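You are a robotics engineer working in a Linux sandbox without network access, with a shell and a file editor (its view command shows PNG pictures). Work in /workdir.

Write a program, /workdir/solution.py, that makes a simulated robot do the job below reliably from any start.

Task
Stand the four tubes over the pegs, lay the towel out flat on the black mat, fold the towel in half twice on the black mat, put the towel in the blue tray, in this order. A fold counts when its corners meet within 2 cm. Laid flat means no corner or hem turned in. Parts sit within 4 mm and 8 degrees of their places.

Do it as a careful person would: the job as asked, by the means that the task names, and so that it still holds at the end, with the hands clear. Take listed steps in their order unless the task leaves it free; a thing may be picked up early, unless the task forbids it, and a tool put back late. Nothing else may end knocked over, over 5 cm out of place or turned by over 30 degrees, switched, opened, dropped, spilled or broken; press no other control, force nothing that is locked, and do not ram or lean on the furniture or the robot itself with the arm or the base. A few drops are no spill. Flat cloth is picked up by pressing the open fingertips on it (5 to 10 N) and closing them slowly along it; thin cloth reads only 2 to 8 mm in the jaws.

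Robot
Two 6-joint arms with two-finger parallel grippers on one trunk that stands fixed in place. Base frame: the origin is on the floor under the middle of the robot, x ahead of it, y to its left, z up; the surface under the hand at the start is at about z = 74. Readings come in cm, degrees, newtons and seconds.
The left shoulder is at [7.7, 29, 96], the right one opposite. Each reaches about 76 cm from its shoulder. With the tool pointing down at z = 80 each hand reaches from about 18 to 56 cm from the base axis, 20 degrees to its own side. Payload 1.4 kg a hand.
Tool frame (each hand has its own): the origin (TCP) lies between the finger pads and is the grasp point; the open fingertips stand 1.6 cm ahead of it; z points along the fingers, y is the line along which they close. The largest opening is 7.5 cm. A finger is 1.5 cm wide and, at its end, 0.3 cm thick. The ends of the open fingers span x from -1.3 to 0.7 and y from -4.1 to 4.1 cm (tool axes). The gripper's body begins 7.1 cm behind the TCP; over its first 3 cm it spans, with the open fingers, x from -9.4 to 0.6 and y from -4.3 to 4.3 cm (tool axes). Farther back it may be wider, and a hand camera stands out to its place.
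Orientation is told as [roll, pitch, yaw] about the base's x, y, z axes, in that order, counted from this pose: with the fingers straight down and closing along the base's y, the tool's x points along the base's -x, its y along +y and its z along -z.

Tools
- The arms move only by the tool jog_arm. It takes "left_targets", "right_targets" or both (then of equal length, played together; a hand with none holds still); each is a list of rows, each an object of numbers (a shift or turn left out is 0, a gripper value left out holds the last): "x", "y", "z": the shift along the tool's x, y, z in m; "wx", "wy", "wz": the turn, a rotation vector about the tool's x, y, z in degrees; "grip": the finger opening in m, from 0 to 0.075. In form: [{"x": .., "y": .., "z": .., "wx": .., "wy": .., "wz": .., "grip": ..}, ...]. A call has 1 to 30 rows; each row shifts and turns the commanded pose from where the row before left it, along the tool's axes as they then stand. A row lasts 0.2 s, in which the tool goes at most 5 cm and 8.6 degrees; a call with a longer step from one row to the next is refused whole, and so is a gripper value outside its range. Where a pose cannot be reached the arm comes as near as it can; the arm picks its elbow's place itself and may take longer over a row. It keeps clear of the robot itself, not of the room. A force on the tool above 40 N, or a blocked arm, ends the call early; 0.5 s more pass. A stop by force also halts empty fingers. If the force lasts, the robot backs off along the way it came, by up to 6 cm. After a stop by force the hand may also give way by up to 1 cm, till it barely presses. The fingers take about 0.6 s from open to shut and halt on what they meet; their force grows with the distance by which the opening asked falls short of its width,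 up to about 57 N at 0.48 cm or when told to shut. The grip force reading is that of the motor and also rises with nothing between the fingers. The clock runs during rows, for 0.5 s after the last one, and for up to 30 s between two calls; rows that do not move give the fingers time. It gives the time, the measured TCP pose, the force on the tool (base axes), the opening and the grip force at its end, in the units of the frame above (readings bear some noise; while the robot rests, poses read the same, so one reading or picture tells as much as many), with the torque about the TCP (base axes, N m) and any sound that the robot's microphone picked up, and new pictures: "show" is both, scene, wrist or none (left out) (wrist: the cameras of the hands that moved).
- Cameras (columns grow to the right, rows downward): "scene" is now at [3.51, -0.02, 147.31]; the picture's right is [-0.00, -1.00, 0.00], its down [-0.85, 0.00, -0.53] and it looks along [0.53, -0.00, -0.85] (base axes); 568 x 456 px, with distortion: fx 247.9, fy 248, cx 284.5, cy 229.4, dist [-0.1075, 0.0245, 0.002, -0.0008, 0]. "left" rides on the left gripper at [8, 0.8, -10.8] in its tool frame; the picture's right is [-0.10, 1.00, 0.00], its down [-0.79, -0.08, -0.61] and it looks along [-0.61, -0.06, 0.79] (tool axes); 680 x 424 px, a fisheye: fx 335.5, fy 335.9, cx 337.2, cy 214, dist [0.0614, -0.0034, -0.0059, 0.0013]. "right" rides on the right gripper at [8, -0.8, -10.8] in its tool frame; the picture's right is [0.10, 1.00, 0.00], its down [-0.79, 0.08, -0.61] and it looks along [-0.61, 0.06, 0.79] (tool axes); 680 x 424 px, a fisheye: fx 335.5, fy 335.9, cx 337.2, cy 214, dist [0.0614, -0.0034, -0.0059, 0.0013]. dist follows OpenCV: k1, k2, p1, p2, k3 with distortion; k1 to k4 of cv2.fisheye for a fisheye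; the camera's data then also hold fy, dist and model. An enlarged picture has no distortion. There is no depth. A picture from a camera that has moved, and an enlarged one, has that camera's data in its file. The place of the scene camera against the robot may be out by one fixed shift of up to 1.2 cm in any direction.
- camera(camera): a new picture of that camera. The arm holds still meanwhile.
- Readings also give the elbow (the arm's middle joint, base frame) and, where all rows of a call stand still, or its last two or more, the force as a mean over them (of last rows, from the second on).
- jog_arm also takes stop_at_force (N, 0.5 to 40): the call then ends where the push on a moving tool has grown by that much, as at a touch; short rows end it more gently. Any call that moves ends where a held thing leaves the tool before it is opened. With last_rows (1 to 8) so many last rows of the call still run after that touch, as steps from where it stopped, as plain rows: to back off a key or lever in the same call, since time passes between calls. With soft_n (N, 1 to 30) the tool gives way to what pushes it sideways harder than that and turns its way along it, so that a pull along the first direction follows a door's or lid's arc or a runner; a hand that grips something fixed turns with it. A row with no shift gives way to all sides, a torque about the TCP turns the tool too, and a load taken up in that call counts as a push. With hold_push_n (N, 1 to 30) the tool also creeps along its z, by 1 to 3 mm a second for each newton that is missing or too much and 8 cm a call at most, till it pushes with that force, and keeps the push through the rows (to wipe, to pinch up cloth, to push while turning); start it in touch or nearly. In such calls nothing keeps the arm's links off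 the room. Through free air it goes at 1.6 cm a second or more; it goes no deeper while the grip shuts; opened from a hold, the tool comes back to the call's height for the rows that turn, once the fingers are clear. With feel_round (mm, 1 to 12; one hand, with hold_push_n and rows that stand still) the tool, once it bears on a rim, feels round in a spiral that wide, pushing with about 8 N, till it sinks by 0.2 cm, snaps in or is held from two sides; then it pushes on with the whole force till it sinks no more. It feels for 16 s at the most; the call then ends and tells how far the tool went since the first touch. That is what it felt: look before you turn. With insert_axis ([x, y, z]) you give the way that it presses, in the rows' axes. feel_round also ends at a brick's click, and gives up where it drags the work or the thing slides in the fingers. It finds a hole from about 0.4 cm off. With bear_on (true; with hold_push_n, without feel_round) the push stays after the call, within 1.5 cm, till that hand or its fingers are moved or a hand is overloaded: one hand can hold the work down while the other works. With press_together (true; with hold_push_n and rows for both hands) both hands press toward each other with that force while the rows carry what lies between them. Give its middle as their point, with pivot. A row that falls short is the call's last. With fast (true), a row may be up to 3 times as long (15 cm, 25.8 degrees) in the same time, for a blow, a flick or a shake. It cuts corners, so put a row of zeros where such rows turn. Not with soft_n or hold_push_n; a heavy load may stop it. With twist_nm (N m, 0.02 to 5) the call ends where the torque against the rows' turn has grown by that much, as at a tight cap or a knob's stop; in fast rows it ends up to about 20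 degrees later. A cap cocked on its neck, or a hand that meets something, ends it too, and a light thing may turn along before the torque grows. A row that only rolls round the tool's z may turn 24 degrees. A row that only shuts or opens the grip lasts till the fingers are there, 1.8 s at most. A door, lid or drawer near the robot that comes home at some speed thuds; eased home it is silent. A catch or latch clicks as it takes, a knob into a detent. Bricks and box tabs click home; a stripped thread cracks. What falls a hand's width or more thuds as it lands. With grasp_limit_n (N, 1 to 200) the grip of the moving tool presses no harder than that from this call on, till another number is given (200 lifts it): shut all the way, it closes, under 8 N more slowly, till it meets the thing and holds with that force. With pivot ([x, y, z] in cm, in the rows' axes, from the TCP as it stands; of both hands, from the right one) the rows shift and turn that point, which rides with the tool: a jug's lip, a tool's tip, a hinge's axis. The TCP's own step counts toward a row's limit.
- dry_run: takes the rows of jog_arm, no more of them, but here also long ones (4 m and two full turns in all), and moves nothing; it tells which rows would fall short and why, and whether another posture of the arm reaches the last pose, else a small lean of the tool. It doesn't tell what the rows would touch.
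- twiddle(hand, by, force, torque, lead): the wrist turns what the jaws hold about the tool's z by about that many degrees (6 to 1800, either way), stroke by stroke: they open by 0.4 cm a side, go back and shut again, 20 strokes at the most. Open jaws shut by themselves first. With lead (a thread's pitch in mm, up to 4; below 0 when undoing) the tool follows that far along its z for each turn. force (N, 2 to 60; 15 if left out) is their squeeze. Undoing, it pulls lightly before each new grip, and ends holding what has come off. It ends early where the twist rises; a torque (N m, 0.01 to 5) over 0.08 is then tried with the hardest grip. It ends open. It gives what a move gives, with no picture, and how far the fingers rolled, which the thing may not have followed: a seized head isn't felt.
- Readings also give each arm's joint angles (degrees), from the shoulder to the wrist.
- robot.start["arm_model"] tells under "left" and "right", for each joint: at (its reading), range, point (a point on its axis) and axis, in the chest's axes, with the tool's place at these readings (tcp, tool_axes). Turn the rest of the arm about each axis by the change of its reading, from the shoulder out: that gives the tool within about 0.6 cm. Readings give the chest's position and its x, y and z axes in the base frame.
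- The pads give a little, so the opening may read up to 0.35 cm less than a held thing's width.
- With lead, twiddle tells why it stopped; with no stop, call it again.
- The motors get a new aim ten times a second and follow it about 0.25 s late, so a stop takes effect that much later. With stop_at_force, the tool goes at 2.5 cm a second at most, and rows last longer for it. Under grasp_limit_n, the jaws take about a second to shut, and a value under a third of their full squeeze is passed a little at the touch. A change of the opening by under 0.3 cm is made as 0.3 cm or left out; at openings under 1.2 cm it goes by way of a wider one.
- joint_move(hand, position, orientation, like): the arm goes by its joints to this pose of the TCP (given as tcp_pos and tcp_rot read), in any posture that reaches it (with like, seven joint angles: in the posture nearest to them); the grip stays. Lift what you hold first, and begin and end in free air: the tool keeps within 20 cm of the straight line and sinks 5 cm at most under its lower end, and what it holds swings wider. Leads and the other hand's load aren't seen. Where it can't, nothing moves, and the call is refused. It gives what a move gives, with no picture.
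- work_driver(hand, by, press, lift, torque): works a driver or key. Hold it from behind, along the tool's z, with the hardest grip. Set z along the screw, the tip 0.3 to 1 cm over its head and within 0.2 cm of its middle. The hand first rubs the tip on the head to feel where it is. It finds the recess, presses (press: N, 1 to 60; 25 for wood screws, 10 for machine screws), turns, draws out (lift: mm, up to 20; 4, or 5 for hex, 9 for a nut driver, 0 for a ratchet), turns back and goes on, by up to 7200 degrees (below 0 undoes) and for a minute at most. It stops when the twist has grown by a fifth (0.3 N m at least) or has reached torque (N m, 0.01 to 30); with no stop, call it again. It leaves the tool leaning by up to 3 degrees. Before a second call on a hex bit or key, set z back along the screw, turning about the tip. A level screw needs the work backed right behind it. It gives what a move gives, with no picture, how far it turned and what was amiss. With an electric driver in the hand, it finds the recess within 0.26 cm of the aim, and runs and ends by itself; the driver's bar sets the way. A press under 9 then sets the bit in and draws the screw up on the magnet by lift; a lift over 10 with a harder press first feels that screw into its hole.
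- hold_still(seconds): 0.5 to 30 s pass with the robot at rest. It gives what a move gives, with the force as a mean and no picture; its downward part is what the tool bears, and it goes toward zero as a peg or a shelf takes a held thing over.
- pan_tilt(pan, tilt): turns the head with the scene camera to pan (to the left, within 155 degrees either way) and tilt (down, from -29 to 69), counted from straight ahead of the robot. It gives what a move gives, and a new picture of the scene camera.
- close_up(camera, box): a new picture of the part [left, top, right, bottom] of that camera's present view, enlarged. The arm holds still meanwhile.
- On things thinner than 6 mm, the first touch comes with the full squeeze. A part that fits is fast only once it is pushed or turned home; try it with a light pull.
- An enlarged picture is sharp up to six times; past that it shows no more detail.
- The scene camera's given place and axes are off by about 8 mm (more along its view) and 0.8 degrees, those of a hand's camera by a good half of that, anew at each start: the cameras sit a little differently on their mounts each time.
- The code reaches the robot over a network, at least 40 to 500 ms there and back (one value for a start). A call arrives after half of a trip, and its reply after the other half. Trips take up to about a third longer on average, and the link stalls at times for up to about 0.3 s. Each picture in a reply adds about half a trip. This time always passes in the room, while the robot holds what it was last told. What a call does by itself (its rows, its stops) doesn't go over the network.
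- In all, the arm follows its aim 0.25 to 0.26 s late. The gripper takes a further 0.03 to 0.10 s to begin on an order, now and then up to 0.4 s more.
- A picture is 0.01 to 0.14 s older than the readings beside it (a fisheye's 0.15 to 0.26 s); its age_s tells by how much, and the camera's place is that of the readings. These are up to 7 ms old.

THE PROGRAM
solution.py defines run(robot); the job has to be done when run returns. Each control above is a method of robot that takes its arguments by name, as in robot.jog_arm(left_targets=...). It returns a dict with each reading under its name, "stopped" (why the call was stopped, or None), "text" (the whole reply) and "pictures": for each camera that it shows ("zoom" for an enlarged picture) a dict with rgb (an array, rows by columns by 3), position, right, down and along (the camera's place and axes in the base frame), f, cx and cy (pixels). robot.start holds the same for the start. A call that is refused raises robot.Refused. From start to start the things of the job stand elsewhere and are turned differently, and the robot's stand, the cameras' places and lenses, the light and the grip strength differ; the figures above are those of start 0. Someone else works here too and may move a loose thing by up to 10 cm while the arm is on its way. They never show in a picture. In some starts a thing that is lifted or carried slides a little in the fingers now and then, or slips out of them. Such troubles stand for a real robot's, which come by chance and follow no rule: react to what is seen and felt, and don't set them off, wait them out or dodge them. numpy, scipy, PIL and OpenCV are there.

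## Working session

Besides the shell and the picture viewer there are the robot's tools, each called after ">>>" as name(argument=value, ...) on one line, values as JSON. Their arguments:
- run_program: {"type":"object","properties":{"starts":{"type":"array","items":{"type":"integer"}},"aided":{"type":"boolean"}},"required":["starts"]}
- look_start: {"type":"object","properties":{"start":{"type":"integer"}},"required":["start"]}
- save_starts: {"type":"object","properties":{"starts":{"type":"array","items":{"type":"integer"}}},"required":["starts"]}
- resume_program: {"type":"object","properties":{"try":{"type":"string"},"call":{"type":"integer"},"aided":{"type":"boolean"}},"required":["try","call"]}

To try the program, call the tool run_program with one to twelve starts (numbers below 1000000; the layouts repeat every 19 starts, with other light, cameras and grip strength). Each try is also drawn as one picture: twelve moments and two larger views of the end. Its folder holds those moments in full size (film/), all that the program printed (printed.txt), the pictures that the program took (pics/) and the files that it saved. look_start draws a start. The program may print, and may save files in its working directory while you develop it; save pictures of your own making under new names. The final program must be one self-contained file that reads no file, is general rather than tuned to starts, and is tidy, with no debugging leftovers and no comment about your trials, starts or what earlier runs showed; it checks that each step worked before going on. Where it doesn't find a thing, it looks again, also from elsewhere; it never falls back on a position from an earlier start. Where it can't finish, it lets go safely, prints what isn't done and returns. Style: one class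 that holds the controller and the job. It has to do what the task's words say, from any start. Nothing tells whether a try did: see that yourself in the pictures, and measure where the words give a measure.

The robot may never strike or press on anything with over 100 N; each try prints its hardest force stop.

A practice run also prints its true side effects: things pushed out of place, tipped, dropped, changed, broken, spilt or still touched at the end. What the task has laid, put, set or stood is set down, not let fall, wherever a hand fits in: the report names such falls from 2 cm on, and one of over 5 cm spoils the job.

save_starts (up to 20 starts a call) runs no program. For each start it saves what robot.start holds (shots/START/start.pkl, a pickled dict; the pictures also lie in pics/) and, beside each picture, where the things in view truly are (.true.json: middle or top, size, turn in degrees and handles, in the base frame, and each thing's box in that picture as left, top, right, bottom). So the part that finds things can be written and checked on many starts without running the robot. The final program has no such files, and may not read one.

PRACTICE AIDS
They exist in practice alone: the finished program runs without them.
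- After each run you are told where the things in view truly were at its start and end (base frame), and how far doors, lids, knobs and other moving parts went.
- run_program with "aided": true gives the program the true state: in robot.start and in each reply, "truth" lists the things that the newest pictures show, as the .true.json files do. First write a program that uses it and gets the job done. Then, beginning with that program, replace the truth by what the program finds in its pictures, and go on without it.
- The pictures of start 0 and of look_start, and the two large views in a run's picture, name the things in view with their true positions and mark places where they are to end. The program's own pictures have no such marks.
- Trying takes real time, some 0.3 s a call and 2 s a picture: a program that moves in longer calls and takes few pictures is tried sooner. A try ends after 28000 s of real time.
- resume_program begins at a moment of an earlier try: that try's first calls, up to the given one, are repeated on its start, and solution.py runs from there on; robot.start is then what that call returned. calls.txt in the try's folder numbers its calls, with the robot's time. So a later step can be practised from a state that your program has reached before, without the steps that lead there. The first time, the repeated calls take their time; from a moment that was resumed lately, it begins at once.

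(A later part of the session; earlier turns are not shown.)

```bash
cd /workdir; cat src/h_cloth.py
```

```text
    # ---------------------------------------------------------- handling the towel

    def hold(self, hand, edge, inward, deep, out, dip=1.5, offs=(0, -10, 10), other=None, edges=None, via=()):
        """How to pinch the cloth at a point of its edge: one fingertip lands that deep inward, the other that far out.

        dip is the tilt that lets both touch, and offs are the turns that the pinch may have.  edges, at a
        corner, are the directions of the edge that is to be stretched between the hands and of the other one.
        via are points to which the fingertips are to go later.
        """
        off, flip, lean = self.every(offs, (90, -90), range(-30, 61, 10))
        heading = self.heading(inward) + off
        inward = self.level(heading)
        frames = Rotation.from_rotvec(dip * np.cross(inward, UP), degrees=True).as_matrix() @ self.axes(heading + flip, lean)
        tips = np.r_[edge[:2], MAT_Z + (deep + out) / 2 * np.radians(dip - 1.5)] + (deep - out) / 2 * inward
        cost = 0.3 * np.abs(lean) + 0.4 * np.abs(off) - 12 * self.level(heading + flip) @ self.level(self.bearing(hand, edge))
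        if edges is not None:
            cost += 30 * (frames[..., 0] @ (edges[0] - edges[1]) > 0)
        i, room = self.best(hand, [tips, tips + 7 * UP, *via], frames, cost, other)
        tab = None if edges is None else edges @ self.turn(90 * np.cross(inward[i], UP)) @ frames[i]
        return dict(tip=tips[i], frame=frames[i], room=room, opening=deep + out, inward=inward[i], tab=tab)

    def corner_hold(self, hand, corner, toward=None, other=None, bite=1.3):
        """How to pinch a corner; toward is the direction of its edge to the other hand, if that is known."""
        edges = corner["edges"]
        spot = corner["tip"] + bite * edges.sum(0)
        if toward is None:
            return self.hold(hand, spot, edges.sum(0), 1.3, bite + 1.4, offs=range(-45, 46, 15), other=other)
        edges = edges[np.argsort(-edges @ toward)]
        offs = np.arange(0, 91, 15) * np.cross(edges[1], edges[0])[2]
        return self.hold(hand, spot, edges[1], 1.3, bite + 1.4, offs=offs, other=other, edges=edges)

    def press(self, holds, force):
        """Set the open fingertips down and press them on."""
        def above(height):
            return {hand: self.at_tip(hold["tip"] + height * UP, hold["frame"]) for hand, hold in holds.items()}

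        self.sweep(above(6), grip=max(hold["opening"] for hold in holds.values()))
        self.glide({hand: [pose] for hand, pose in above(1.4).items()}, step=2.5)
        self.settle(*holds, within=0.25, tries=3)
        self.glide({hand: [pose] for hand, pose in above(0).items()}, step=0.7)
        self.follow({hand: [self.goal[hand]] for hand in holds}, forces=dict.fromkeys(holds, -force * UP))

    def pinch(self, holds, force=10.0):
        """Press the open fingertips down and close them slowly along the cloth."""
        self.press(holds, force)
        openings = np.r_[np.arange(max(hold["opening"] for hold in holds.values()) - 0.33, 0.8, -0.33), 0, 0]
        try:
            self.send({hand: [self.sent[hand]] * len(openings) for hand in holds}, dict.fromkeys(holds, openings))
        except Blocked:  # cloth that shifts between the closing fingers is taken for lost
            self.grip(dict.fromkeys(holds, 0))
        self.tabs.update({hand: hold["tab"] for hand, hold in holds.items()})

    def slide(self, holds, ways, openings, force, push):
        """Press the fingers on and slide them along short ways (hand: vector) while they go through the openings.

        push is the first guess of the force that this takes; it is corrected by how far they get.
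        """
        self.press(holds, force)
        along = {hand: self.unit(way * [1, 1, 0]) for hand, way in ways.items()}
        tips = {hand: hold["tip"] + (self.tip(hand) - hold["tip"]) @ along[hand] * along[hand] for hand, hold in holds.items()}
        pushes = dict.fromkeys(holds, push)
        for opening in openings:
            tips = {hand: tip + ways[hand] / len(openings) for hand, tip in tips.items()}
            paths = {hand: [self.joints_for(hand, self.at_tip(tips[hand], hold["frame"]))] for hand, hold in holds.items()}
            forces = {hand: pushes[hand] * along[hand] - force * UP for hand in holds}
            try:
                self.follow(paths, dict.fromkeys(holds, opening), forces=forces)
            except Blocked:  # cloth that shifts between the fingers is taken for lost
                self.follow(paths, dict.fromkeys(holds, opening), forces=forces)
            for hand in holds:
                pushes[hand] = np.clip(pushes[hand] + 3 * (tips[hand] - self.tip(hand)) @ along[hand], -force, 2 * force)
        self.follow({hand: [self.joints_for(hand, self.at_tip(self.tip(hand), hold["frame"]))] for hand, hold in holds.items()})

    def gather(self, holds, force=5.0):
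        """Pinch an edge without shifting the cloth: the inner finger stays put, and the outer one sweeps the edge up."""
        opening = max(hold["opening"] for hold in holds.values())
        self.slide(holds, {hand: (opening - 0.6) / 2 * hold["inward"] for hand, hold in holds.items()},
                   np.r_[np.linspace(opening, 0.6, int(2 * opening))[1:-1], 0], force, 0.55 * force)
        self.tabs.update({hand: hold["tab"] for hand, hold in holds.items()})

    def smooth(self, strokes, reach, dip=3.5, force=5.0):
        """Hold the cloth down with one finger and stroke it flat with the other (hand: spot and direction)."""
        holds = {hand: self.hold(hand, spot, -out, 0, 0.6, -dip, offs=(0, -15, 15)) for hand, (spot, out) in strokes.items()}
        for hand, hold in holds.items():
            hold["tip"][2] = strokes[hand][0][2]
        self.slide(holds, {hand: (reach - 0.6) / 2 * (np.radians(dip) * UP - hold["inward"]) for hand, hold in holds.items()},
                   np.linspace(0.6, reach, int(reach) + 1)[1:], force, 0.3 * force)
        self.rise(*holds)

    def drag(self, shifts, force=4.0):
        """Shift the uppermost layer of cloth with a fingertip (hand: spot and shift), and park."""
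        holds = {hand: self.hold(hand, spot, shift, 0.3, 0.3, offs=range(-90, 91, 15)) for hand, (spot, shift) in shifts.items()}
        for hand, hold in holds.items():
            hold["tip"][2] = shifts[hand][0][2]
        self.slide(holds, {hand: shift for hand, (_, shift) in shifts.items()}, [0.6] * 4, force, 0.5 * force)
        self.rise(*holds)
        self.park(*holds)

    def pat(self, hems):
        """Press hems flat (hand: a point of the hem and the direction out over it)."""
        holds = {hand: self.hold(hand, point, -out, 1.4, -0.4, offs=(0, -15, 15)) for hand, (point, out) in hems.items()}
        self.press(holds, 8)
        self.rise(*holds)

    def rise(self, *hands):
        """Take the fingers straight up off the cloth."""
        self.glide({hand: [(self.aim(hand)[0] + height * UP, self.aim(hand)[1]) for height in (0.5, 1.5, 5)] for hand in hands}, 2)

    def smooth_corners(self, corners, height):
        """Stroke near corners (hand: where the tip belongs) out along their diagonals, and park."""
        outward = {hand: self.unit(SIDE[hand] * LEFT - AHEAD) for hand in corners}
        self.smooth({hand: (tip - 4.6 * outward[hand] + height * UP, outward[hand]) for hand, tip in corners.items()}, 4.6)
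        self.pat({hand: (tip - 0.2 * outward[hand], outward[hand]) for hand, tip in corners.items()})
        self.park(*corners)

    def lift(self, holds, height=2.0):
        """Lift what was pinched a little; True if all hands then hold cloth."""
        self.glide({hand: [self.at_tip(self.tip(hand) + height * UP, hold["frame"])] for hand, hold in holds.items()}, step=1.5)
        return all(map(self.holding, holds))

    def holding(self, hand):
        return hand in self.tabs and 0.05 < self.now[hand + "_width"] < 2.4

    def lead_tips(self, ways, step=3.5):
        """Lead fingertips through points with axes near to wanted ones (hand: list of both)."""
        at = {hand: self.aim(hand) for hand in ways}
        poses = {hand: [] for hand in ways}
        for stage in zip(*ways.values()):
            at = {hand: self.at_tip(tip, at[hand][1]) for hand, (tip, _) in zip(ways, stage)}
            for hand, (tip, frame) in zip(ways, stage):
                at[hand] = self.easy(hand, tip, frame, at[hand][1], at.get(OTHER[hand]))
                poses[hand].append(at[hand])
        self.glide(poses, step)

    def let_go(self, outward, low=0.4, fall=0.3):
        """Open the fingers a little and stroke the pinched edges flat, outward (hand: direction), and park.

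        The strokes end that low, and begin by fall higher.
        """
        self.grip(dict.fromkeys(outward, 1.5))
        ways = {}
        for hand, out in outward.items():
            start, frame = np.r_[self.tip(hand)[:2], MAT_Z], self.aim(hand)[1]
            strokes = ((0.4, low + fall), (1.5, low + 0.7 * fall), (2.5, low + 0.2 * fall), (3.7, low), (4, 3.5))
            ways[hand] = [(start + far * out + height * UP, frame) for far, height in strokes]
        self.lead_tips(ways, step=1.4)
        self.shed(*outward)

    def shed(self, *hands):
        """Open the fingers wide and raise them, pointing down, so that no cloth stays on them; then park."""
        ways = {}
        for hand in hands:
            self.tabs.pop(hand, None)
            frame = self.aim(hand)[1]
            upright = Rotation.align_vectors([-UP], [frame[:, 2]])[0].as_matrix() @ frame
            ways[hand] = [(np.r_[np.clip(self.tip(hand)[:2], [29, -99], [54, 99]), MAT_Z + 15], upright)]
        self.grip(dict.fromkeys(hands, 4.5))
        self.lead_tips(ways)
        self.park(*hands)

    def put_down(self):
        """After a mishap: lower what is still held onto the mat, let go of it and park."""
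        for hand in sorted(HANDS, key=self.holding):
            if self.holding(hand) and self.tip(hand)[2] > MAT_Z + 4:
                with contextlib.suppress(Blocked):
                    self.carry({held: [[*self.mat[:2], MAT_Z + 2.5] + 12 * SIDE[held] * LEFT]
                                for held in filter(self.holding, HANDS)}, 0)
            for _ in range(3):
                with contextlib.suppress(Blocked):
                    self.grip({hand: 3})
                    self.rise(hand)
                    self.shed(hand)
                    break

    # --------------------------------------------------------- spreading the towel

    def carry(self, ways, tilts, yaw=0.0, step=3.5):
        """Lead the fingertips through points (hand: list), the cloth leaving the jaws tilted that far toward a yaw."""
        def axes(hand, tilt):
            tab = self.tabs[hand]
            if tab is None:
                tab = np.array([[0, -SIDE[hand] * 0.87, 0.5], [0, SIDE[hand] * 0.5, 0.87]])
            sheet = np.array([-SIDE[hand] * LEFT, -UP]) @ (self.about(2, yaw) @ self.about(1, -tilt)).T
            return Rotation.align_vectors(sheet, tab)[0].as_matrix()

        self.lead_tips({hand: [(tip, axes(hand, tilt)) for tip, tilt in zip(tips, np.broadcast_to(tilts, len(tips)))]
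                        for hand, tips in ways.items()}, step)

    def span(self):
        return self.length(self.tip("left") - self.tip("right"))

    def abreast(self, middles, width, yaw=0.0):
        """Ways for both hands, that far apart, about a way of the middle between them."""
        return {hand: np.array(middles) + SIDE[hand] * width / 2 * self.level(yaw + 90) for hand in HANDS}

    def home(self):
        """Where the middle of the spread towel belongs: on the mat, and in good reach."""
        return np.array([np.clip(43.5, self.mat[0] - 3.6, self.mat[0] + 3.5), np.clip(2, self.mat[1] - 1, self.mat[1] + 2), MAT_Z])

    def hang(self):
        """Lift the cloth that both hands hold clear of the mat and stretch it; gives the length between them."""
        width = np.clip(self.span() - 3, 17, 27)
        top = np.array([52, self.home()[1], MAT_Z + TOWEL[0] + 4])
        self.carry({hand: [self.tip(hand) + 14 * UP, way[0]] for hand, way in self.abreast([top], width).items()}, (0, 20))
        while width - self.span() < 1.2 and width < 44 and all(map(self.holding, HANDS)):
            width += 2
            self.carry(self.abreast([top], width), 20, step=1)
        return self.span()

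    def lay(self, width):
        """Fling the cloth that hangs from both hands onto the mat, toward the robot, and let go.

        Held by a short edge it is laid askew, which brings a long edge into reach.
        """
        near, depth, yaw = self.home() + (2.2 - TOWEL[1] / 2 - self.drift) * AHEAD, TOWEL[1], 0
        if width < 27:
            near, depth, yaw = np.array([34, self.mat[1] - 6, MAT_Z]), TOWEL[0] - 2, 25
        away = self.level(yaw)
        self.carry(self.abreast([near + (depth + 3) * away + (depth + 4) * UP], width, yaw), 20, yaw)
        self.call("hold_still", seconds=0.5)
        way = near + np.outer([0.9, 0.62, 0.32, 0.05], (depth + 3) * away) + np.outer([1.03, 0.75, 0.38, 0.11], depth * UP)
        self.carry(self.abreast(way, width, yaw), 30, yaw, FLING)
        self.carry(self.abreast([near + 1.5 * UP], width, yaw), 40, yaw, 1.5)
        self.let_go({hand: self.level(yaw + 180 - 30 * SIDE[hand]) for hand in HANDS}, fall=0.1)

    def trail(self, hand):
        """Let the cloth hang from one hand, fling it onto the mat toward that hand's side, and let go."""
        way = np.array([[0, -12, 38], [0, -9, 35], [0, 0, 26], [0, 10, 16], [0, 16, 7], [0, 18, 2]]) * [1, SIDE[hand], 1]
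        way = way + [min(self.mat[0] + 2, 45), self.mat[1], MAT_Z]
        self.tabs[hand] = None
        self.carry({hand: [np.r_[self.tip(hand)[:2], way[0, 2] - 6], way[0]]}, 30)
        self.call("hold_still", seconds=0.5)
        self.carry({hand: way[1:-1]}, 30, step=FLING)
        self.carry({hand: way[-1:]}, 10, step=1.5)
        self.let_go({hand: SIDE[hand] * LEFT}, low=1.0)

    def fetch_towel(self):
        """Grip the heaped towel wherever it lies, deeper till the fingers hold some of it, and trail it onto the mat."""
        heap = self.find_heap()
        hand = "left" if heap[1] > 0 else "right"
        for _ in range(2):
            spot = np.r_[np.maximum(heap[:2] + [-2, 0] + self.dice.uniform(-2, 2, 2), [26, -99]), TABLE_Z + 0.8]
            heading, lean = self.every(self.bearing(hand, spot) + np.array([0, -20, 20]), range(0, 61, 10))
            frames = self.axes(heading, lean)
            frame = frames[self.best(hand, [spot, spot + 10 * UP], frames, 0.3 * lean + 0.1 * np.abs(heading - heading[0]))[0]]
            self.sweep({hand: self.at_tip(spot + 7 * UP - 7 * frame[:, 2], frame)}, grip=7.5)
            seen = self.heap_in(self.look(hand))
            self.mark("heap", heap=heap, seen=seen)
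            if seen is None or self.length(seen - heap) < 5:
                break
            heap = seen
        self.tabs[hand] = None
        for height in (1.6, 0.7):
            self.move(hand, *(self.at_tip(spot + above * UP, frame) for above in (6, height + 2.5)), step=2, grip=2.5)
            self.settle(hand)
            self.move(hand, self.at_tip(spot + height * UP, frame), step=1.5)
            self.grip({hand: 0})
            if self.now[hand + "_width"] > 0.13:
                break
        else:
            self.pinch({hand: dict(tip=spot - 0.3 * UP, frame=frame, opening=4, tab=None)}, 8)
        self.move(hand, self.at_tip(spot + 11 * UP, frame))
        if not self.holding(hand):
            raise Blocked("the fingers got no hold of the towel")
        self.trail(hand)

    def pair(self, plan, bite, stalls):
        """Holds for both hands at the two tips that promise most: best the ends of a long edge.

        The more often laying anew has led no further (stalls), the more it counts that they are true corners.
        """
        pairs = []
        for left, right in itertools.permutations(self.tips(plan), 2):
            apart, toward = self.length(right["tip"] - left["tip"]), self.unit(right["tip"] - left["tip"])
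            edge = min((left["edges"] @ toward).max(), (-right["edges"] @ toward).max()) > 0.87
            long = TOWEL[0] - 5 < apart < TOWEL[0] + 1.5
            cost = ((left["doubt"] + right["doubt"] + self.dice.uniform(0, 1)) * (1 + 0.7 * stalls) - 2 * edge - long * (1 + 3 * edge)
                    + 0.3 * max(22 - apart, 0) + toward[1] - 0.03 * (left["tip"][0] + right["tip"][0]))
            if apart > 15 and toward[1] < 0.3:
                pairs.append((cost, left, right, toward if edge else None))
        for _, left, right, toward in sorted(pairs, key=lambda pair: pair[0]):
            first = self.corner_hold("left", left, toward, bite=bite)
            second = self.corner_hold("right", right, None if toward is None else -toward,
                                      self.at_tip(first["tip"], first["frame"]), bite)
            if min(first["room"], second["room"]) > 0.5:
                return {"left": first, "right": second}
        return {}

    def single(self, plan, bite):
        """A hold for one hand at the surest of the tips that are in reach."""
        for tip in self.tips(plan):
            hand = "left" if tip["tip"][1] > -3 else "right"
            hold = self.corner_hold(hand, tip, bite=bite)
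            if hold["room"] > 0.5:
                return {hand: hold}
        return {}

    def lay_anew(self, plan, misses, stalls):
        """Pick the towel up by two tips, or else by one, and lay it down again; False if the fingers missed it.

        misses tells how often in a row that has happened, and stalls how often it has led no further.
        """
        holds, bite = {}, 1.3 + 0.4 * (misses % 3)
        if plan["area"] > 150 and misses < 4:
            holds = stalls < STALLS and self.pair(plan, bite, stalls) or self.single(plan, bite)
        if not holds:
            self.fetch_towel()
            return True
        self.pinch(holds)
        if not self.lift(holds) and (misses < 2 or not any(map(self.holding, HANDS))):
            self.let_go({hand: -hold["inward"] for hand, hold in holds.items()}, low=0.6)
            return False
        width = self.hang() if all(map(self.holding, HANDS)) else None
        if all(map(self.holding, HANDS)):
            self.lay(width - 0.3)
            return True
        for hand in filter(self.holding, HANDS):
            if OTHER[hand] in holds:
                self.tabs.pop(OTHER[hand])
                self.grip({OTHER[hand]: 3.5})
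                self.rise(OTHER[hand])
                self.park(OTHER[hand])
            self.trail(hand)
            return True
        raise Blocked("the towel slipped out of the fingers")

    def spread_towel(self, anew):
        """Lay the towel anew, and stroke its curled corners out, till it is seen to lie flat on the mat.

        With anew it is laid at least once.
        """
        misses = stalls = largest = 0
        for passes in range(PASSES):
            try:
                plan = self.see_towel()
                towel = self.spread(plan)
                if towel and passes and not misses:
                    self.drift = np.clip(self.drift + 0.5 * (towel["corners"][:, 0].mean() - self.home()[0]), -1.5, 1.5)
                if towel and (passes or not anew) and self.well_placed(towel, passes / PASSES):
                    curled = {hand: towel["corners"][i] for i, hand in enumerate(HANDS) if towel["missing"][i] > 0.55}
                    if curled:
                        self.smooth_corners(curled, 0)
                        plan = self.see_towel()
                        towel = self.spread(plan)
                    if towel and self.lies_flat(towel, passes / PASSES):
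                        return towel
                stalls = stalls + 1 if plan["area"] < min(1.05 * largest, 0.95 * AREA) and stalls < STALLS else 0
                largest = largest if stalls else plan["area"]
                misses = 0 if self.lay_anew(plan, misses, stalls) else misses + 1
            except Blocked as trouble:
                print("while spreading the towel:", trouble)
                self.put_down()
                misses += 1
        raise Unfinished("the towel would not lie flat")
```

```bash
cd /workdir; cat src/i_fold.py; cat dev/f2.py dev/f3.py dev/e52.py
```

```text
    # ----------------------------------------------------------- folding the towel

    def fold_over(self, holds, ways, arch, tilt):
        """Lead the held edges over their ways (hand: start and end), tilting the fingers back that far."""
        paths = {}
        for hand, (start, end) in ways.items():
            way = end - start
            paths[hand] = [(start + part * way + max(height * self.length(way), 1.4) * UP,
                            self.turn(tilted * tilt * np.cross(UP, self.unit(way))) @ holds[hand]["frame"])
                           for part, height, tilted in arch]
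        self.lead_tips(paths, step=2)
        if not all(map(self.holding, holds)):
            raise Blocked("the towel slipped out of the fingers")

    def release(self, *hands):
        self.settle(*hands)
        self.grip(dict.fromkeys(hands, 3))
        self.rise(*hands)
        self.tabs.clear()

    def fold_first(self, towel):
        """Fold the far edge onto the near one, with a hand at each corner; gives where its corners belong."""
        near, far, margins = towel["corners"][:2], towel["corners"][2:], towel["margins"]
        toward, along = self.unit((near - far).sum(0)), self.unit(far[1] - far[0])
        holds = {hand: self.hold(hand, corner + 1.5 * SIDE[hand] * along, toward, 2.7, 0.9, offs=[0]) for hand, corner in zip(HANDS, far)}
        self.gather(holds)
        starts = np.array([[*self.tip(hand)[:2], MAT_Z] for hand in HANDS])
        if not self.lift(holds, 1) or min(self.now[hand + "_width"] for hand in HANDS) < 0.11:
            self.let_go(dict.fromkeys(HANDS, -toward))
            return None
        aside = (starts - far).mean(0) @ along + self.P["bias"]
        for arch in (ARCH[:3], ARCH[3:]):
            plan = self.see_towel()
            for corner, sides in zip(near, CORNERS):
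                tip, seen = self.top_corner(plan, SIDES[sides], margins[sides])
                if seen > 0.5 and self.length(tip - corner) < 3:
                    corner[:] = tip
            self.mark("base", near=near)
            along = self.unit(near[1] - near[0])
            away = np.cross(UP, along)
            ends = near.mean(0) + np.outer(aside + self.length(starts[0] - starts[1]) * np.array([-0.5, 0.5]), along)
            ends += np.outer(np.add(self.P["targets"], self.P["short"]), away)
            self.fold_over(holds, dict(zip(HANDS, zip(starts, ends))), arch, 15)
        self.release(*HANDS)
        targets = near + np.outer(self.P["targets"], away) + self.P["bias"] * along
        self.smooth_corners(dict(zip(HANDS, targets)), 0.2)
        return targets

    def true_first(self, towel, targets):
        """Shift the corners of the upper layer till they are seen where they belong; False if that fails."""
        for tries in range(3):
            plan = self.see_towel()
            tips = np.array([self.top_corner(plan, SIDES[[0, side]], towel["margins"][[1, side]])[0] for side in (2, 3)])
            off = tips - targets
            self.mark(f"fold1{tries or ''}", TL=tips[0], TR=tips[1], off=off, area=plan["area"])
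            if not (np.all(np.abs(off) < [4, 1.5, 1]) and abs(plan["area"] / AREA - 0.52) < 0.04):
                return False
            shifts = {hand: (tip + [3.5, -2.5 * SIDE[hand], 0.2], -far / 0.7 * AHEAD)
                      for hand, tip, far in zip(HANDS, tips, off[:, 0]) if abs(far) > 0.45}
            if not shifts or tries == 2:
                return np.abs(off[:, 0]).max() < 1.2
            self.drag(shifts)

    def fold_second(self, left, right):
        """Fold the left end onto the right one, given the near corners of both, and stroke it flat."""
        along = self.unit(right - left)
        away = np.cross(UP, along)
        holds = {"left": self.hold("left", left + 6.4 * away, along, 3.5, 0.8, 3, offs=[0])}
        self.gather(holds)
        start = np.r_[self.tip("left")[:2], MAT_Z]
        if not self.lift(holds, 0.8):
            self.let_go({"left": -along}, low=0.8)
            return False
        end = right + (start - left) @ away * away - self.P["extra"] * along - 0.15 * AHEAD
        self.fold_over(holds, {"left": (start, end)}, PEEL, 0)
        self.release("left")
        self.stage("release")
        self.smooth({"left": (right + 6.4 * away - 5.5 * along + 0.4 * UP, along)}, 7.4, 4, 7)
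        self.stage("mid")
        out = self.unit(2 * along - away)
        self.smooth({"left": (right - 4.8 * out + 0.5 * UP, out)}, 6.0, 3.5, 5)
        self.park("left")
        return True

    # ------------------------------------------------------ the towel into the tray

    def draw_into_tray(self, plan):
        """Pinch the folded towel in the middle of its last fold, and draw it over the rim into the tray."""
        def over(way):
            return [middle + far * along + height * UP for far, height in way]

        middle, along = self.find_tray()
        points = plan["grid"][plan["cloth"]]
        points = points[np.abs(points[:, 0] - np.percentile(points[:, 0], (2, 98)).mean()) < 1]
        hold = self.hold("left", points[points[:, 1].argmax()], -LEFT, 1.6, 0.6, 5, offs=[0], via=over(RIM_WAY))
        self.gather({"left": hold}, 4)
        if not self.lift({"left": hold}):
            self.let_go({"left": LEFT}, low=1.2)
            return None
        frame = self.about(2, self.heading(along) - 90) @ hold["frame"]
        self.lead_tips({"left": [(self.tip("left") + [0, 3, 2], hold["frame"]), (over(RIM_WAY)[0], frame)]}, step=2)
        self.call("hold_still", seconds=0.5)
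        middle, along = self.fit_tray(self.look("left")) or (middle, along)
        frame = self.about(2, self.heading(along) - 90) @ hold["frame"]
        self.lead_tips({"left": [(tip, frame) for tip in over(RIM_WAY)]}, step=2)
        self.release("left")
        return middle, along

HAND2='left'
import json,glob
def layers(j):
    C=j.corners_true()[0]
    return None if C is None else C[j.order][[1,3,2,0]]
fm=lambda v:'('+','.join(f'{x:4.1f}' for x in v)+')'
def stage(j,tag,at=None,wrist=False):
    at=j.tip(HAND2) if at is None else at
    j.close_look(j.overview,at*[1,1,0]+[0,0,75]+np.array([[9,11,0],[-9,-11,0],[9,-11,0],[-9,11,0]])); L=layers(j); j.pics.append((tag,j.last))
    if L is not None: j.log('ST',f'{tag:8}','L1',fm(L[0]-j.towel['corners'][1]),*[fm(L[i]-L[0]) for i in (1,2,3)],'3-4',fm(L[2]-L[3]),'tip-4',fm(j.tip(HAND2)-L[3]),'w',j.now[HAND2+'_width'],'pair %.1f'%np.linalg.norm(L[:,None]-L,axis=2).max())
    if wrist: j.look(HAND2); j.pics.append((tag,j.last))
    json.dump(j.pics,open('stages.json','w'))
def begin(j,name='fold10'):
    j.restore(f'{SRC}_start{j.no}',name); j.pics=[]; j.look('scene'); j.corners_true()
SRC=141; HAND2='left'
def slide(self, holds, ways, openings, force, push):
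        self.press(holds, force); H=holds['left']; B=np.c_[self.unit(ways['left']*[1,1,0]),np.cross(UP,self.unit(ways['left']*[1,1,0])),UP]; t0=H['tip']; tr=[(self.tip('left')-t0)@B]
        along = {hand: self.unit(way * [1, 1, 0]) for hand, way in ways.items()}
        tips = {hand: hold["tip"] + (self.tip(hand) - hold["tip"]) @ along[hand] * along[hand] for hand, hold in holds.items()}
        pushes = dict.fromkeys(holds, push)
        for opening in openings:
            tips = {hand: tip + ways[hand] / len(openings) for hand, tip in tips.items()}
            paths = {hand: [self.joints_for(hand, self.at_tip(tips[hand], hold["frame"]))] for hand, hold in holds.items()}
            forces = {hand: pushes[hand] * along[hand] - force * UP for hand in holds}
            try:
                self.follow(paths, dict.fromkeys(holds, opening), forces=forces)
            except Blocked:
                self.follow(paths, dict.fromkeys(holds, opening), forces=forces)
            for hand in holds:
                pushes[hand] = np.clip(pushes[hand] + 3 * (tips[hand] - self.tip(hand)) @ along[hand], -force, 2 * force)
            tr.append((self.tip('left')-tips['left'])@B)
        a=self.tip('left')
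        self.follow({hand: [self.joints_for(hand, self.at_tip(self.tip(hand), hold["frame"]))] for hand, hold in holds.items()})
        self.log('P slide',*map(fm,tr),'relax',fm((self.tip('left')-a)@B),round(pushes['left'],1))
Dev.slide=slide
HIGH=((0.07, 0.08, 0), (0.17, 0.12, 0.1), (0.33, 0.14, 0.4), (0.85, 0.14, 1), (1.0, 0.12, 1), (1, 0, 1))
def fold2(self,way,extra=3.4,side=0.15):
    left,right=self.towel['corners'][:2]; along = self.unit(right - left); away=np.cross(UP, along)
    holds = {"left": self.hold("left", left + 6.4 * away, along, 3.5, 0.8, 3, offs=[0])}
    self.gather(holds); start = np.r_[self.tip("left")[:2], MAT_Z]; self.lift(holds, 0.8)
    end = right + (start - left) @ away * away - extra * along - side * AHEAD
    self.fold_over(holds, {"left": (start, end)}, way, 0)
    self.release("left"); self.park('left'); stage(self,'release',right+[5,6,0]); return right,along,away
def est(j,target):
    plan=j.see_towel(MAT_Z+0.7); tip,seen=j.top_corner(plan,SIDES[[0,3]],j.towel['margins'][[0,2]]); j.log('P est',fm(tip-target),seen,'true',fm(layers(j)[3]-target)); return tip,plan
def strokes(self,right,along,away):
    self.smooth({"left": (right + 6.4 * away - 5.5 * along + 0.4 * UP, along)}, 7.4, 4, 7)
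    out = self.unit(2 * along - away)
    self.smooth({"left": (right - 4.8 * out + 0.5 * UP, out)}, 6.0, 3.5, 5); self.park('left'); stage(self,'corner',right+[5,6,0])
def pull(self,deep,out,dip,force,dx=0,far=6):
    plan=self.see_towel(MAT_Z+0.7); points = plan["grid"][plan["cloth"]]
    points = points[np.abs(points[:, 0] - dx - np.percentile(points[:, 0], (2, 98)).mean()) < 1]; edge=points[points[:, 1].argmax()]
    hold = self.hold("left", edge, -LEFT, deep, out, dip, offs=[0]); self.log('P',deep,out,dip,force,dx)
    self.gather({"left": hold}, force); ok=self.lift({"left": hold}); stage(self,'lift'); t=self.tip('left')*[1,1,0]+MAT_Z*UP
    self.lead_tips({"left": [(t+[0,y,z], hold['frame']) for y,z in ((2,4),(far,6),(far+2,4.8),(far+3.5,1.3))]}, step=2)
    self.release('left'); self.park('left'); stage(self,'down',edge+[0,far-7,0])
V={146:[(1.6,0.6,12,4,0),(1.6,0.6,20,4,1.5),(2.2,0.6,12,4,-1.5)],147:[(1.6,0.6,20,4,0),(1.2,0.7,15,4,1.5),(1.6,0.6,12,4,-1.5)]}
def main(j):
    begin(j); strokes(j,*fold2(j,HIGH))
    for v in V[j.run_no]: pull(j,*v,far=4)
```

```bash
cd /workdir; cat dev/build.sh dev/mixin.py dev/bench2.py; cat dev/sub.py; cat dev/fake.py; cat dev/off.py
```

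```text
#!/bin/bash
# usage: build.sh experiment.py ...
cd /workdir; cat src/*.py dev/mixin.py "$@" > solution.py; python3 -m py_compile solution.py; rm -rf __pycache__; python3 -m pyflakes solution.py 2>/dev/null | grep -i undefined

import pickle, time, sys, os
np.set_printoptions(precision=2, suppress=True, linewidth=200)
class Dev(Job):
    def __init__(self, robot):
        super().__init__(robot); self.calls = 0; self.t0 = time.time(); self.logf = open('log.txt', 'w'); self.tag = ''
        os.makedirs('v', exist_ok=True)
    def log(self, *a):
        print(f"[{self.calls} t={self.now.get('t')} rt={time.time()-self.t0:.0f}]", *a, file=self.logf, flush=True)
    def call(self, tool, **kw):
        r = super().call(tool, **kw); self.calls += 1
        known = ('left_', 'right_', 'chest', 'head pan', 'left joints', 'right joints')
        odd = {k: v for k, v in r.items() if not k.startswith(known) and k not in ('t', 'text', 'pictures', 'truth', 'taken', 'stops so far') and v}
        if odd: self.log('ODD', tool, odd)
        return r
    def look(self, camera, box=None):
        v = super().look(camera, box)
        d = {k: x for k, x in v.items() if k != 'rgb'}; d['truth'] = self.now.get('truth'); d['mat'] = self.mat; d['gain'] = self.gains[camera]
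        d['hands'] = {h: self.pose(h) for h in HANDS}; d['widths'] = {h: self.now.get(h + '_width') for h in HANDS}
        name = f'v/{self.calls:04d}_{camera}' + ('' if box is None else '_z')
        pickle.dump(d, open(name + '.pkl', 'wb')); cv2.imwrite(name + '.png', np.round(v['rgb'] / d['gain'])[:, :, ::-1].astype(np.uint8)); self.last = v['name'] = name
        return v
    def say(self, h, tag=''):
        p, R = self.pose(h); g, G = self.aim(h)
        self.log(tag, h, 'tip', self.tip(h), 'err', p - g, 'z', R[:, 2], 'x', R[:, 0], 'F', np.array(self.now[h + '_contact_force']), 'w', self.now[h + '_width'], 'g', self.now[h + '_gripper_force'])
    def save(self, name):
        d = {k: v for k, v in self.__dict__.items() if k not in ('robot', 'logf', 't0', 'nudges')}
        pickle.dump(d, open(f'state_{name}.pkl', 'wb')); self.log('SAVED', name)
    def restore(self, run, name):
        self.__dict__.update(pickle.load(open(f'/workdir/runs/{run}/state_{name}.pkl', 'rb')))
        self.now.update(self.robot.start)
        if isinstance(self.obstacles, dict): self.obstacles = list(self.obstacles.values())
    def truth(self, name):
        return [t for t in (self.now.get('truth') or []) if t['name'] == name]
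    def cal(self, p):
        T = np.array(self.mat_true)
        return (np.asarray(p, float) - T) @ self.turn([0, 0, self.mat[2]]).T + [self.mat[0], self.mat[1], MAT_Z]
    def corners_true(self):
        t = self.truth('towel')
        if self.truth('black mat'): self.mat_true = self.truth('black mat')[0]['top']
        return (self.cal(t[0]['own_corners']), t[0]['lies_open']) if t else (None, None)
    def note(self, tag):
        c, o = self.corners_true()
        self.log('shot', self.last, tag, '[[]]' if c is None else c.round(1).tolist(), o or 0, None if c is None else np.linalg.norm(c - np.roll(c, -1, 0), axis=1))
    def shot(self, pts, tag):
        v = self.close_look(self.overview, pts); self.note(tag); return v
    def hang(self):
        w = super().hang(); self.log('MARK hung', w); return w
    def trail(self, hand):
        self.log('TRAIL', hand, self.now[hand + '_width']); super().trail(hand)
    def put_down(self):
        self.log('BLOCKED', sys.exc_info()[1]); super().put_down()
    def see_towel(self, z=MAT_Z + 0.3, tag=None):
        plan = super().see_towel(z); self.note(tag or self.tag or 'see')
        self.log('corners', round(plan['area']), [(c['tip'][:2].round(1).tolist(), round(c['doubt'], 1), round(c['missing'], 1)) for c in plan['corners']])
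        return plan
    def lift(self, holds, *a):
        ok = super().lift(holds, *a)
        for h in holds: self.say(h, f'PINCH {ok} room {holds[h]["room"]:.1f} at {holds[h]["tip"]}')
        return ok
    @property
    def no(self): return int(os.getcwd().split('start')[-1])
    @property
    def run_no(self): return int(os.getcwd().split('/')[-1][:3])
    def true_scene(self):
        self.look('scene'); self.corners_true(); self.see_tubes()
    def see_tubes(self):
        b = super().see_tubes(); self.log('BENCH', b['covered'], len(b['pegs']), [t[:2].round(1).tolist() for t in b['tubes']]); return b
    def move_tube(self, hand, tube, peg, height, A, B):
        self.log('PLAN', tube, peg, height, 'lean', round(np.degrees(np.arcsin(-A[2, 0]))), 'heads', [round(float(self.heading(F[:, 1]) - 90)) for F in (A, B)], 'rooms', self.room(hand, (tube + height * UP, A)).round(1), self.room(hand, (peg + height * UP, B)).round(1))
        super().move_tube(hand, tube, peg, height, A, B)
    def review_tube(self, hand, view):
        a = self.tube; super().review_tube(hand, view); self.log('REVIEW', a[0], self.tube[0] - a[0], self.tube[1] - a[1], 'foot', self.held_tube(hand)[0], 'err', self.pose(hand)[0] - self.aim(hand)[0])
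    def fit_peg(self, view, foot, *a):
        g = super().fit_peg(view, foot, *a)
        if a: self.log('PEG', g if g is None else g - foot)
        return g
    def fit_tube(self, view, foot, axis=UP, doubt=(1, 1, .01, .01, .01)):
        g = super().fit_tube(view, foot, axis, doubt)
        if doubt[2] == 0.5: self.log('TUBE', g and (g[0] - foot, g[2]))
        return g
def run(robot):
    j = Dev(robot)
    try: main(j)
    except Exception as e:
        import traceback; j.log('CRASH', traceback.format_exc()); print('CRASH', repr(e)[:80])
import json
def layers(j):
    C=j.corners_true()[0]
    return None if C is None or not hasattr(j,'order') else C[j.order][[1,3,2,0]]
def R(x): return None if x is None else np.round(np.nan_to_num(x,nan=99),2).tolist()
def rec(j,tag,**kw):
    L=layers(j); j.log('REC',json.dumps(dict(tag=tag,round=j.round,P=j.P,pic=j.last,L=R(L),**{k:R(v) for k,v in kw.items()})))
Dev.mark=rec
def stage(j,tag):
    j.park('left'); c=j.towel['corners'][1]+[6,8,0]; j.close_look(j.overview,c+np.array([[10,12,0],[-10,-12,0],[10,-12,0],[-10,12,0]])); rec(j,tag)
Dev.stage=stage
class TimeUp(Exception): pass
_la=Dev.lay_anew
def lay_anew(j,*a):
    if j.now['t']>ABORT: raise TimeUp()
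    j.log('DRIFT',round(float(j.drift),2)); return _la(j,*a)
Dev.lay_anew=lay_anew
def folds(j,t):
    F,m=t['corners'],t['margins']; T=j.corners_true()[0]; j.order=np.linalg.norm(F[:,None]-T,axis=2).argmin(1)
    rec(j,'flat',F=F,m=m,missing=t['missing']); j.towel=t; j.save(f'flat{j.round}')
    j.tag='fold1'; targets=j.fold_first(t)
    if targets is None: return j.log('MISS fold1')
    if not j.true_first(t,targets): return j.log('BAD fold1')
    j.save(f'fold1{j.round}'); j.tag='fold2'
    if not j.fold_second(F[0],F[1]): return j.log('MISS fold2')
    stage(j,'corner')
    plan=j.see_towel(MAT_Z+0.7); tip,seen=j.top_corner(plan,SIDES[[0,3]],m[[0,2]]); rec(j,'fold2',T=tip,seen=seen,off=tip-F[1],area=plan['area'])
    if not 180<plan['area']<270: return j.log('BAD fold2')
    j.plan=plan; j.save(f'fold2{j.round}'); del j.plan
    j.tag='tray'; tray=j.draw_into_tray(plan)
    if tray is None: return j.log('MISS tray')
    plan=j.see_from_hand('left',tray[0],(13,15),TRAY_FLOOR+0.7); tt=j.truth('tray')
    rec(j,'tray',p=tray[0],yaw=j.heading(tray[1]),area=plan['area'],true=np.r_[j.cal(tt[0]['top']),0] if tt else None)
    j.sweep({'left':(j.parked('left')[0]+[0,4,10],j.parked('left')[1])}); j.shot(tray[0]+np.array([[13,15,0],[-13,-15,0],[13,-15,0],[-13,15,0]]),'tray'); rec(j,'tray2'); j.park('left'); j.save(f'tray{j.round}')
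def bench(j):
    j.P=params(j.no); j.round=0; j.calibrate(); j.look('scene'); j.corners_true(); j.save('cal')
    j.stand_tubes(); j.save('tubes')
    while j.now['t']<UNTIL:
        j.P=params(j.no+j.round)
        try: j.tag='see'; folds(j,j.spread_towel(j.round>0))
        except Blocked: j.put_down()
        except TimeUp: break
        j.round+=1
UNTIL=1080; ABORT=1380
def params(n): return dict(bias=(-0.3,0.1)[n%2],short=(2.1,2.9),targets=(-0.7,0.4),extra=3.4)
main=bench
def sub(f,a,b):
    s=open(f).read(); assert s.count(a)==1,(f,a,s.count(a)); open(f,'w').write(s.replace(a,b))
def method(f,name,new):
    s=open(f).read(); a=s.index(f'    def {name}(')
    if s[:a].endswith('    @staticmethod\n'): a-=len('    @staticmethod\n')
    import re
    m=re.search(r'\n\n    (def |@|# ---)',s[a+20:]); b=len(s) if not m else a+20+m.start()+2
    open(f,'w').write(s[:a]+new.strip('\n')+('\n\n' if new.strip() else '')+s[b:])
from off import *
import inspect
class Fake(Job):
    def __init__(s,run,name):
        super().__init__(R_()); s.__dict__.update(pickle.load(open(f'runs/{run}/state_{name}.pkl','rb'))); s.rec=[]; s.W=33
    def joints(s,h): return s.goal[h]
    def call(s,*a,**k): return {}
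    def mark(s,*a,**k): pass
    def holding(s,h): return h in s.tabs
    def follow(s,paths,grips=None,fast=False,forces=None):
        who='/'.join(f.function for f in inspect.stack()[1:5][::-1])
        for h,p in paths.items():
            p=np.clip([s.goal[h],*p],JOINT_LOW+1,JOINT_HIGH-1); q=np.concatenate([np.linspace(a,b,8) for a,b in zip(p[:-1],p[1:])])
            s.rec.append((who,h,q)); s.goal[h]=s.sent[h]=p[-1]
    def send(s,*a,**k): pass
    def hang(s):
        top=np.array([52,s.home()[1],MAT_Z+TOWEL[0]+4]); width=np.clip(s.span()-3,17,27)
        s.carry({hand:[s.tip(hand)+14*UP,way[0]] for hand,way in s.abreast([top],width).items()},(0,20)); s.carry(s.abreast([top],s.W),20); return s.W
    def clear(s,h,q):
        pose=s.true_pose(h,q); skin=np.concatenate([s.carried(pose,HAND_SKIN),s.carried(pose,FINGER_SKIN)],-2); balls=s.balls(h,q)
        a=np.min([np.maximum(s.length(skin[...,:2]-[x,y])-r,skin[...,2]-top).min(-1) for x,y,r,top in s.obstacles],0)
        b=np.min([(np.hypot(np.maximum(s.length(balls[...,:2]-[x,y])-r,0),np.maximum(balls[...,2]-top,0))-BALL_SIZES)[...,3:].min(-1) for x,y,r,top in s.obstacles],0)
        return a,b
    def report(s,lim=6):
        for who,h,q in s.rec:
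            if h!='right': continue
            a,b=s.clear(h,q); i=a.argmin(); p,F=s.true_pose(h,q[i])
            if min(a.min(),b.min())<lim: print(f'  {who:50s} skin {a.min():.1f} arm {b.min():.1f} at',p,'z',F[:,2],'x',F[:,0],i/len(q))
if __name__=='__main__':
  for no,n,W in ((146,246,24.2),(149,244,25.2)):
    j=Fake(f'141_start{no}','tubes'); j.W=W; j.P={}
    for h in HANDS: j.goal[h]=j.sent[h]=j.joints_for(h,j.parked(h))
    v=view(f'runs/141_start{no}/v/{n:04d}_scene_z.png'); middle, half = j.mat[:2] + [3, 0], j.mat[3:] + [6, 2.5]
    plan=j.towel_plan(v,middle,half,MAT_Z+0.3); plan['corners']=j.corners(plan)
    print(no,np.array(j.obstacles).round(1).tolist())
    holds=j.pair(plan,1.3,0); print({h:(x['tip'],x['frame'][:,2]) for h,x in holds.items()})
    j.pinch(holds); j.lift(holds); j.lay(j.hang()-0.3); j.report(12)
import sys,glob,json,os,pickle; sys.path.insert(0,'/workdir/dev'); os.chdir('/workdir')
from mont import mont
exec(''.join(open(f).read() for f in sorted(glob.glob('src/*.py'))))
np.set_printoptions(precision=2, suppress=True, linewidth=200)
class R_: start={}
def job(run=None,name='cal'):
    j=Job(R_())
    if run: j.__dict__.update(pickle.load(open(f'runs/{run}/state_{name}.pkl','rb')))
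    return j
def view(f):
    f=f[:-4] if f.endswith(('.png','.pkl')) else f
    v=pickle.load(open(f+'.pkl','rb')); v['rgb']=cv2.imread(f+'.png')[:,:,::-1].copy(); v['name']=f
    if 'gain' not in v:
        o=sorted(glob.glob(os.path.dirname(f)+'/*_'+v['camera']+'.png'))
        if o:
            w=pickle.load(open(o[0][:-4]+'.pkl','rb')); w['rgb']=cv2.imread(o[0])[:,:,::-1]; v['gain']=GREY/job().own_grey(w)
        else: v['gain']=GREY/np.median(v['rgb'][v['rgb'].max(-1)<110],0)
    v['rgb']=(v['rgb']*v['gain']).astype(np.float32); return v
def truth(i):
    d={}
    for c in ['scene','left','right']:
        for o in json.load(open(f'/workdir/shots/{i%19}/pics/000_{c}.true.json'))['things']:
            o=dict(o);o.pop('box',None); d[json.dumps(o)]=o
    T={}
    for o in d.values(): T.setdefault(o['name'],[]).append(o)
    return T
def bgr(v): return np.clip(v['rgb'][:,:,::-1],0,255).astype(np.uint8).copy()
def draw_plan(plan,corners=(),true=None,text=''):
    im=bgr(plan)[::-1,::-1].copy(); H,W=im.shape[:2]; P=lambda p: ip((W-1-(p[1]-plan['grid'][0,0,1])/CELL,H-1-(p[0]-plan['grid'][0,0,0])/CELL))
    cv2.drawContours(im,cv2.findContours(plan['cloth'][::-1,::-1].astype(np.uint8),cv2.RETR_LIST,cv2.CHAIN_APPROX_NONE)[0],-1,(0,160,0),1)
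    for p in ([] if true is None else true): cv2.circle(im,P(p),4,(255,0,0),1)
    for c in corners:
        cv2.line(im,P(c['tip']),P(c['tip']+5*c['edges'][0]),(0,255,255),2); cv2.line(im,P(c['tip']),P(c['tip']+2.5*c['edges'][1]),(255,255,0),2)
        cv2.putText(im,f"{c['doubt']:.1f}/{c['missing']:.1f}",tuple(np.add(P(c['tip']),(-30,-6)).tolist()),0,0.5,(255,0,255),1)
    cv2.putText(im,text,(3,14),0,0.5,(0,255,255),1); return im
def ip(p): return tuple(int(round(float(x))) for x in p)
```

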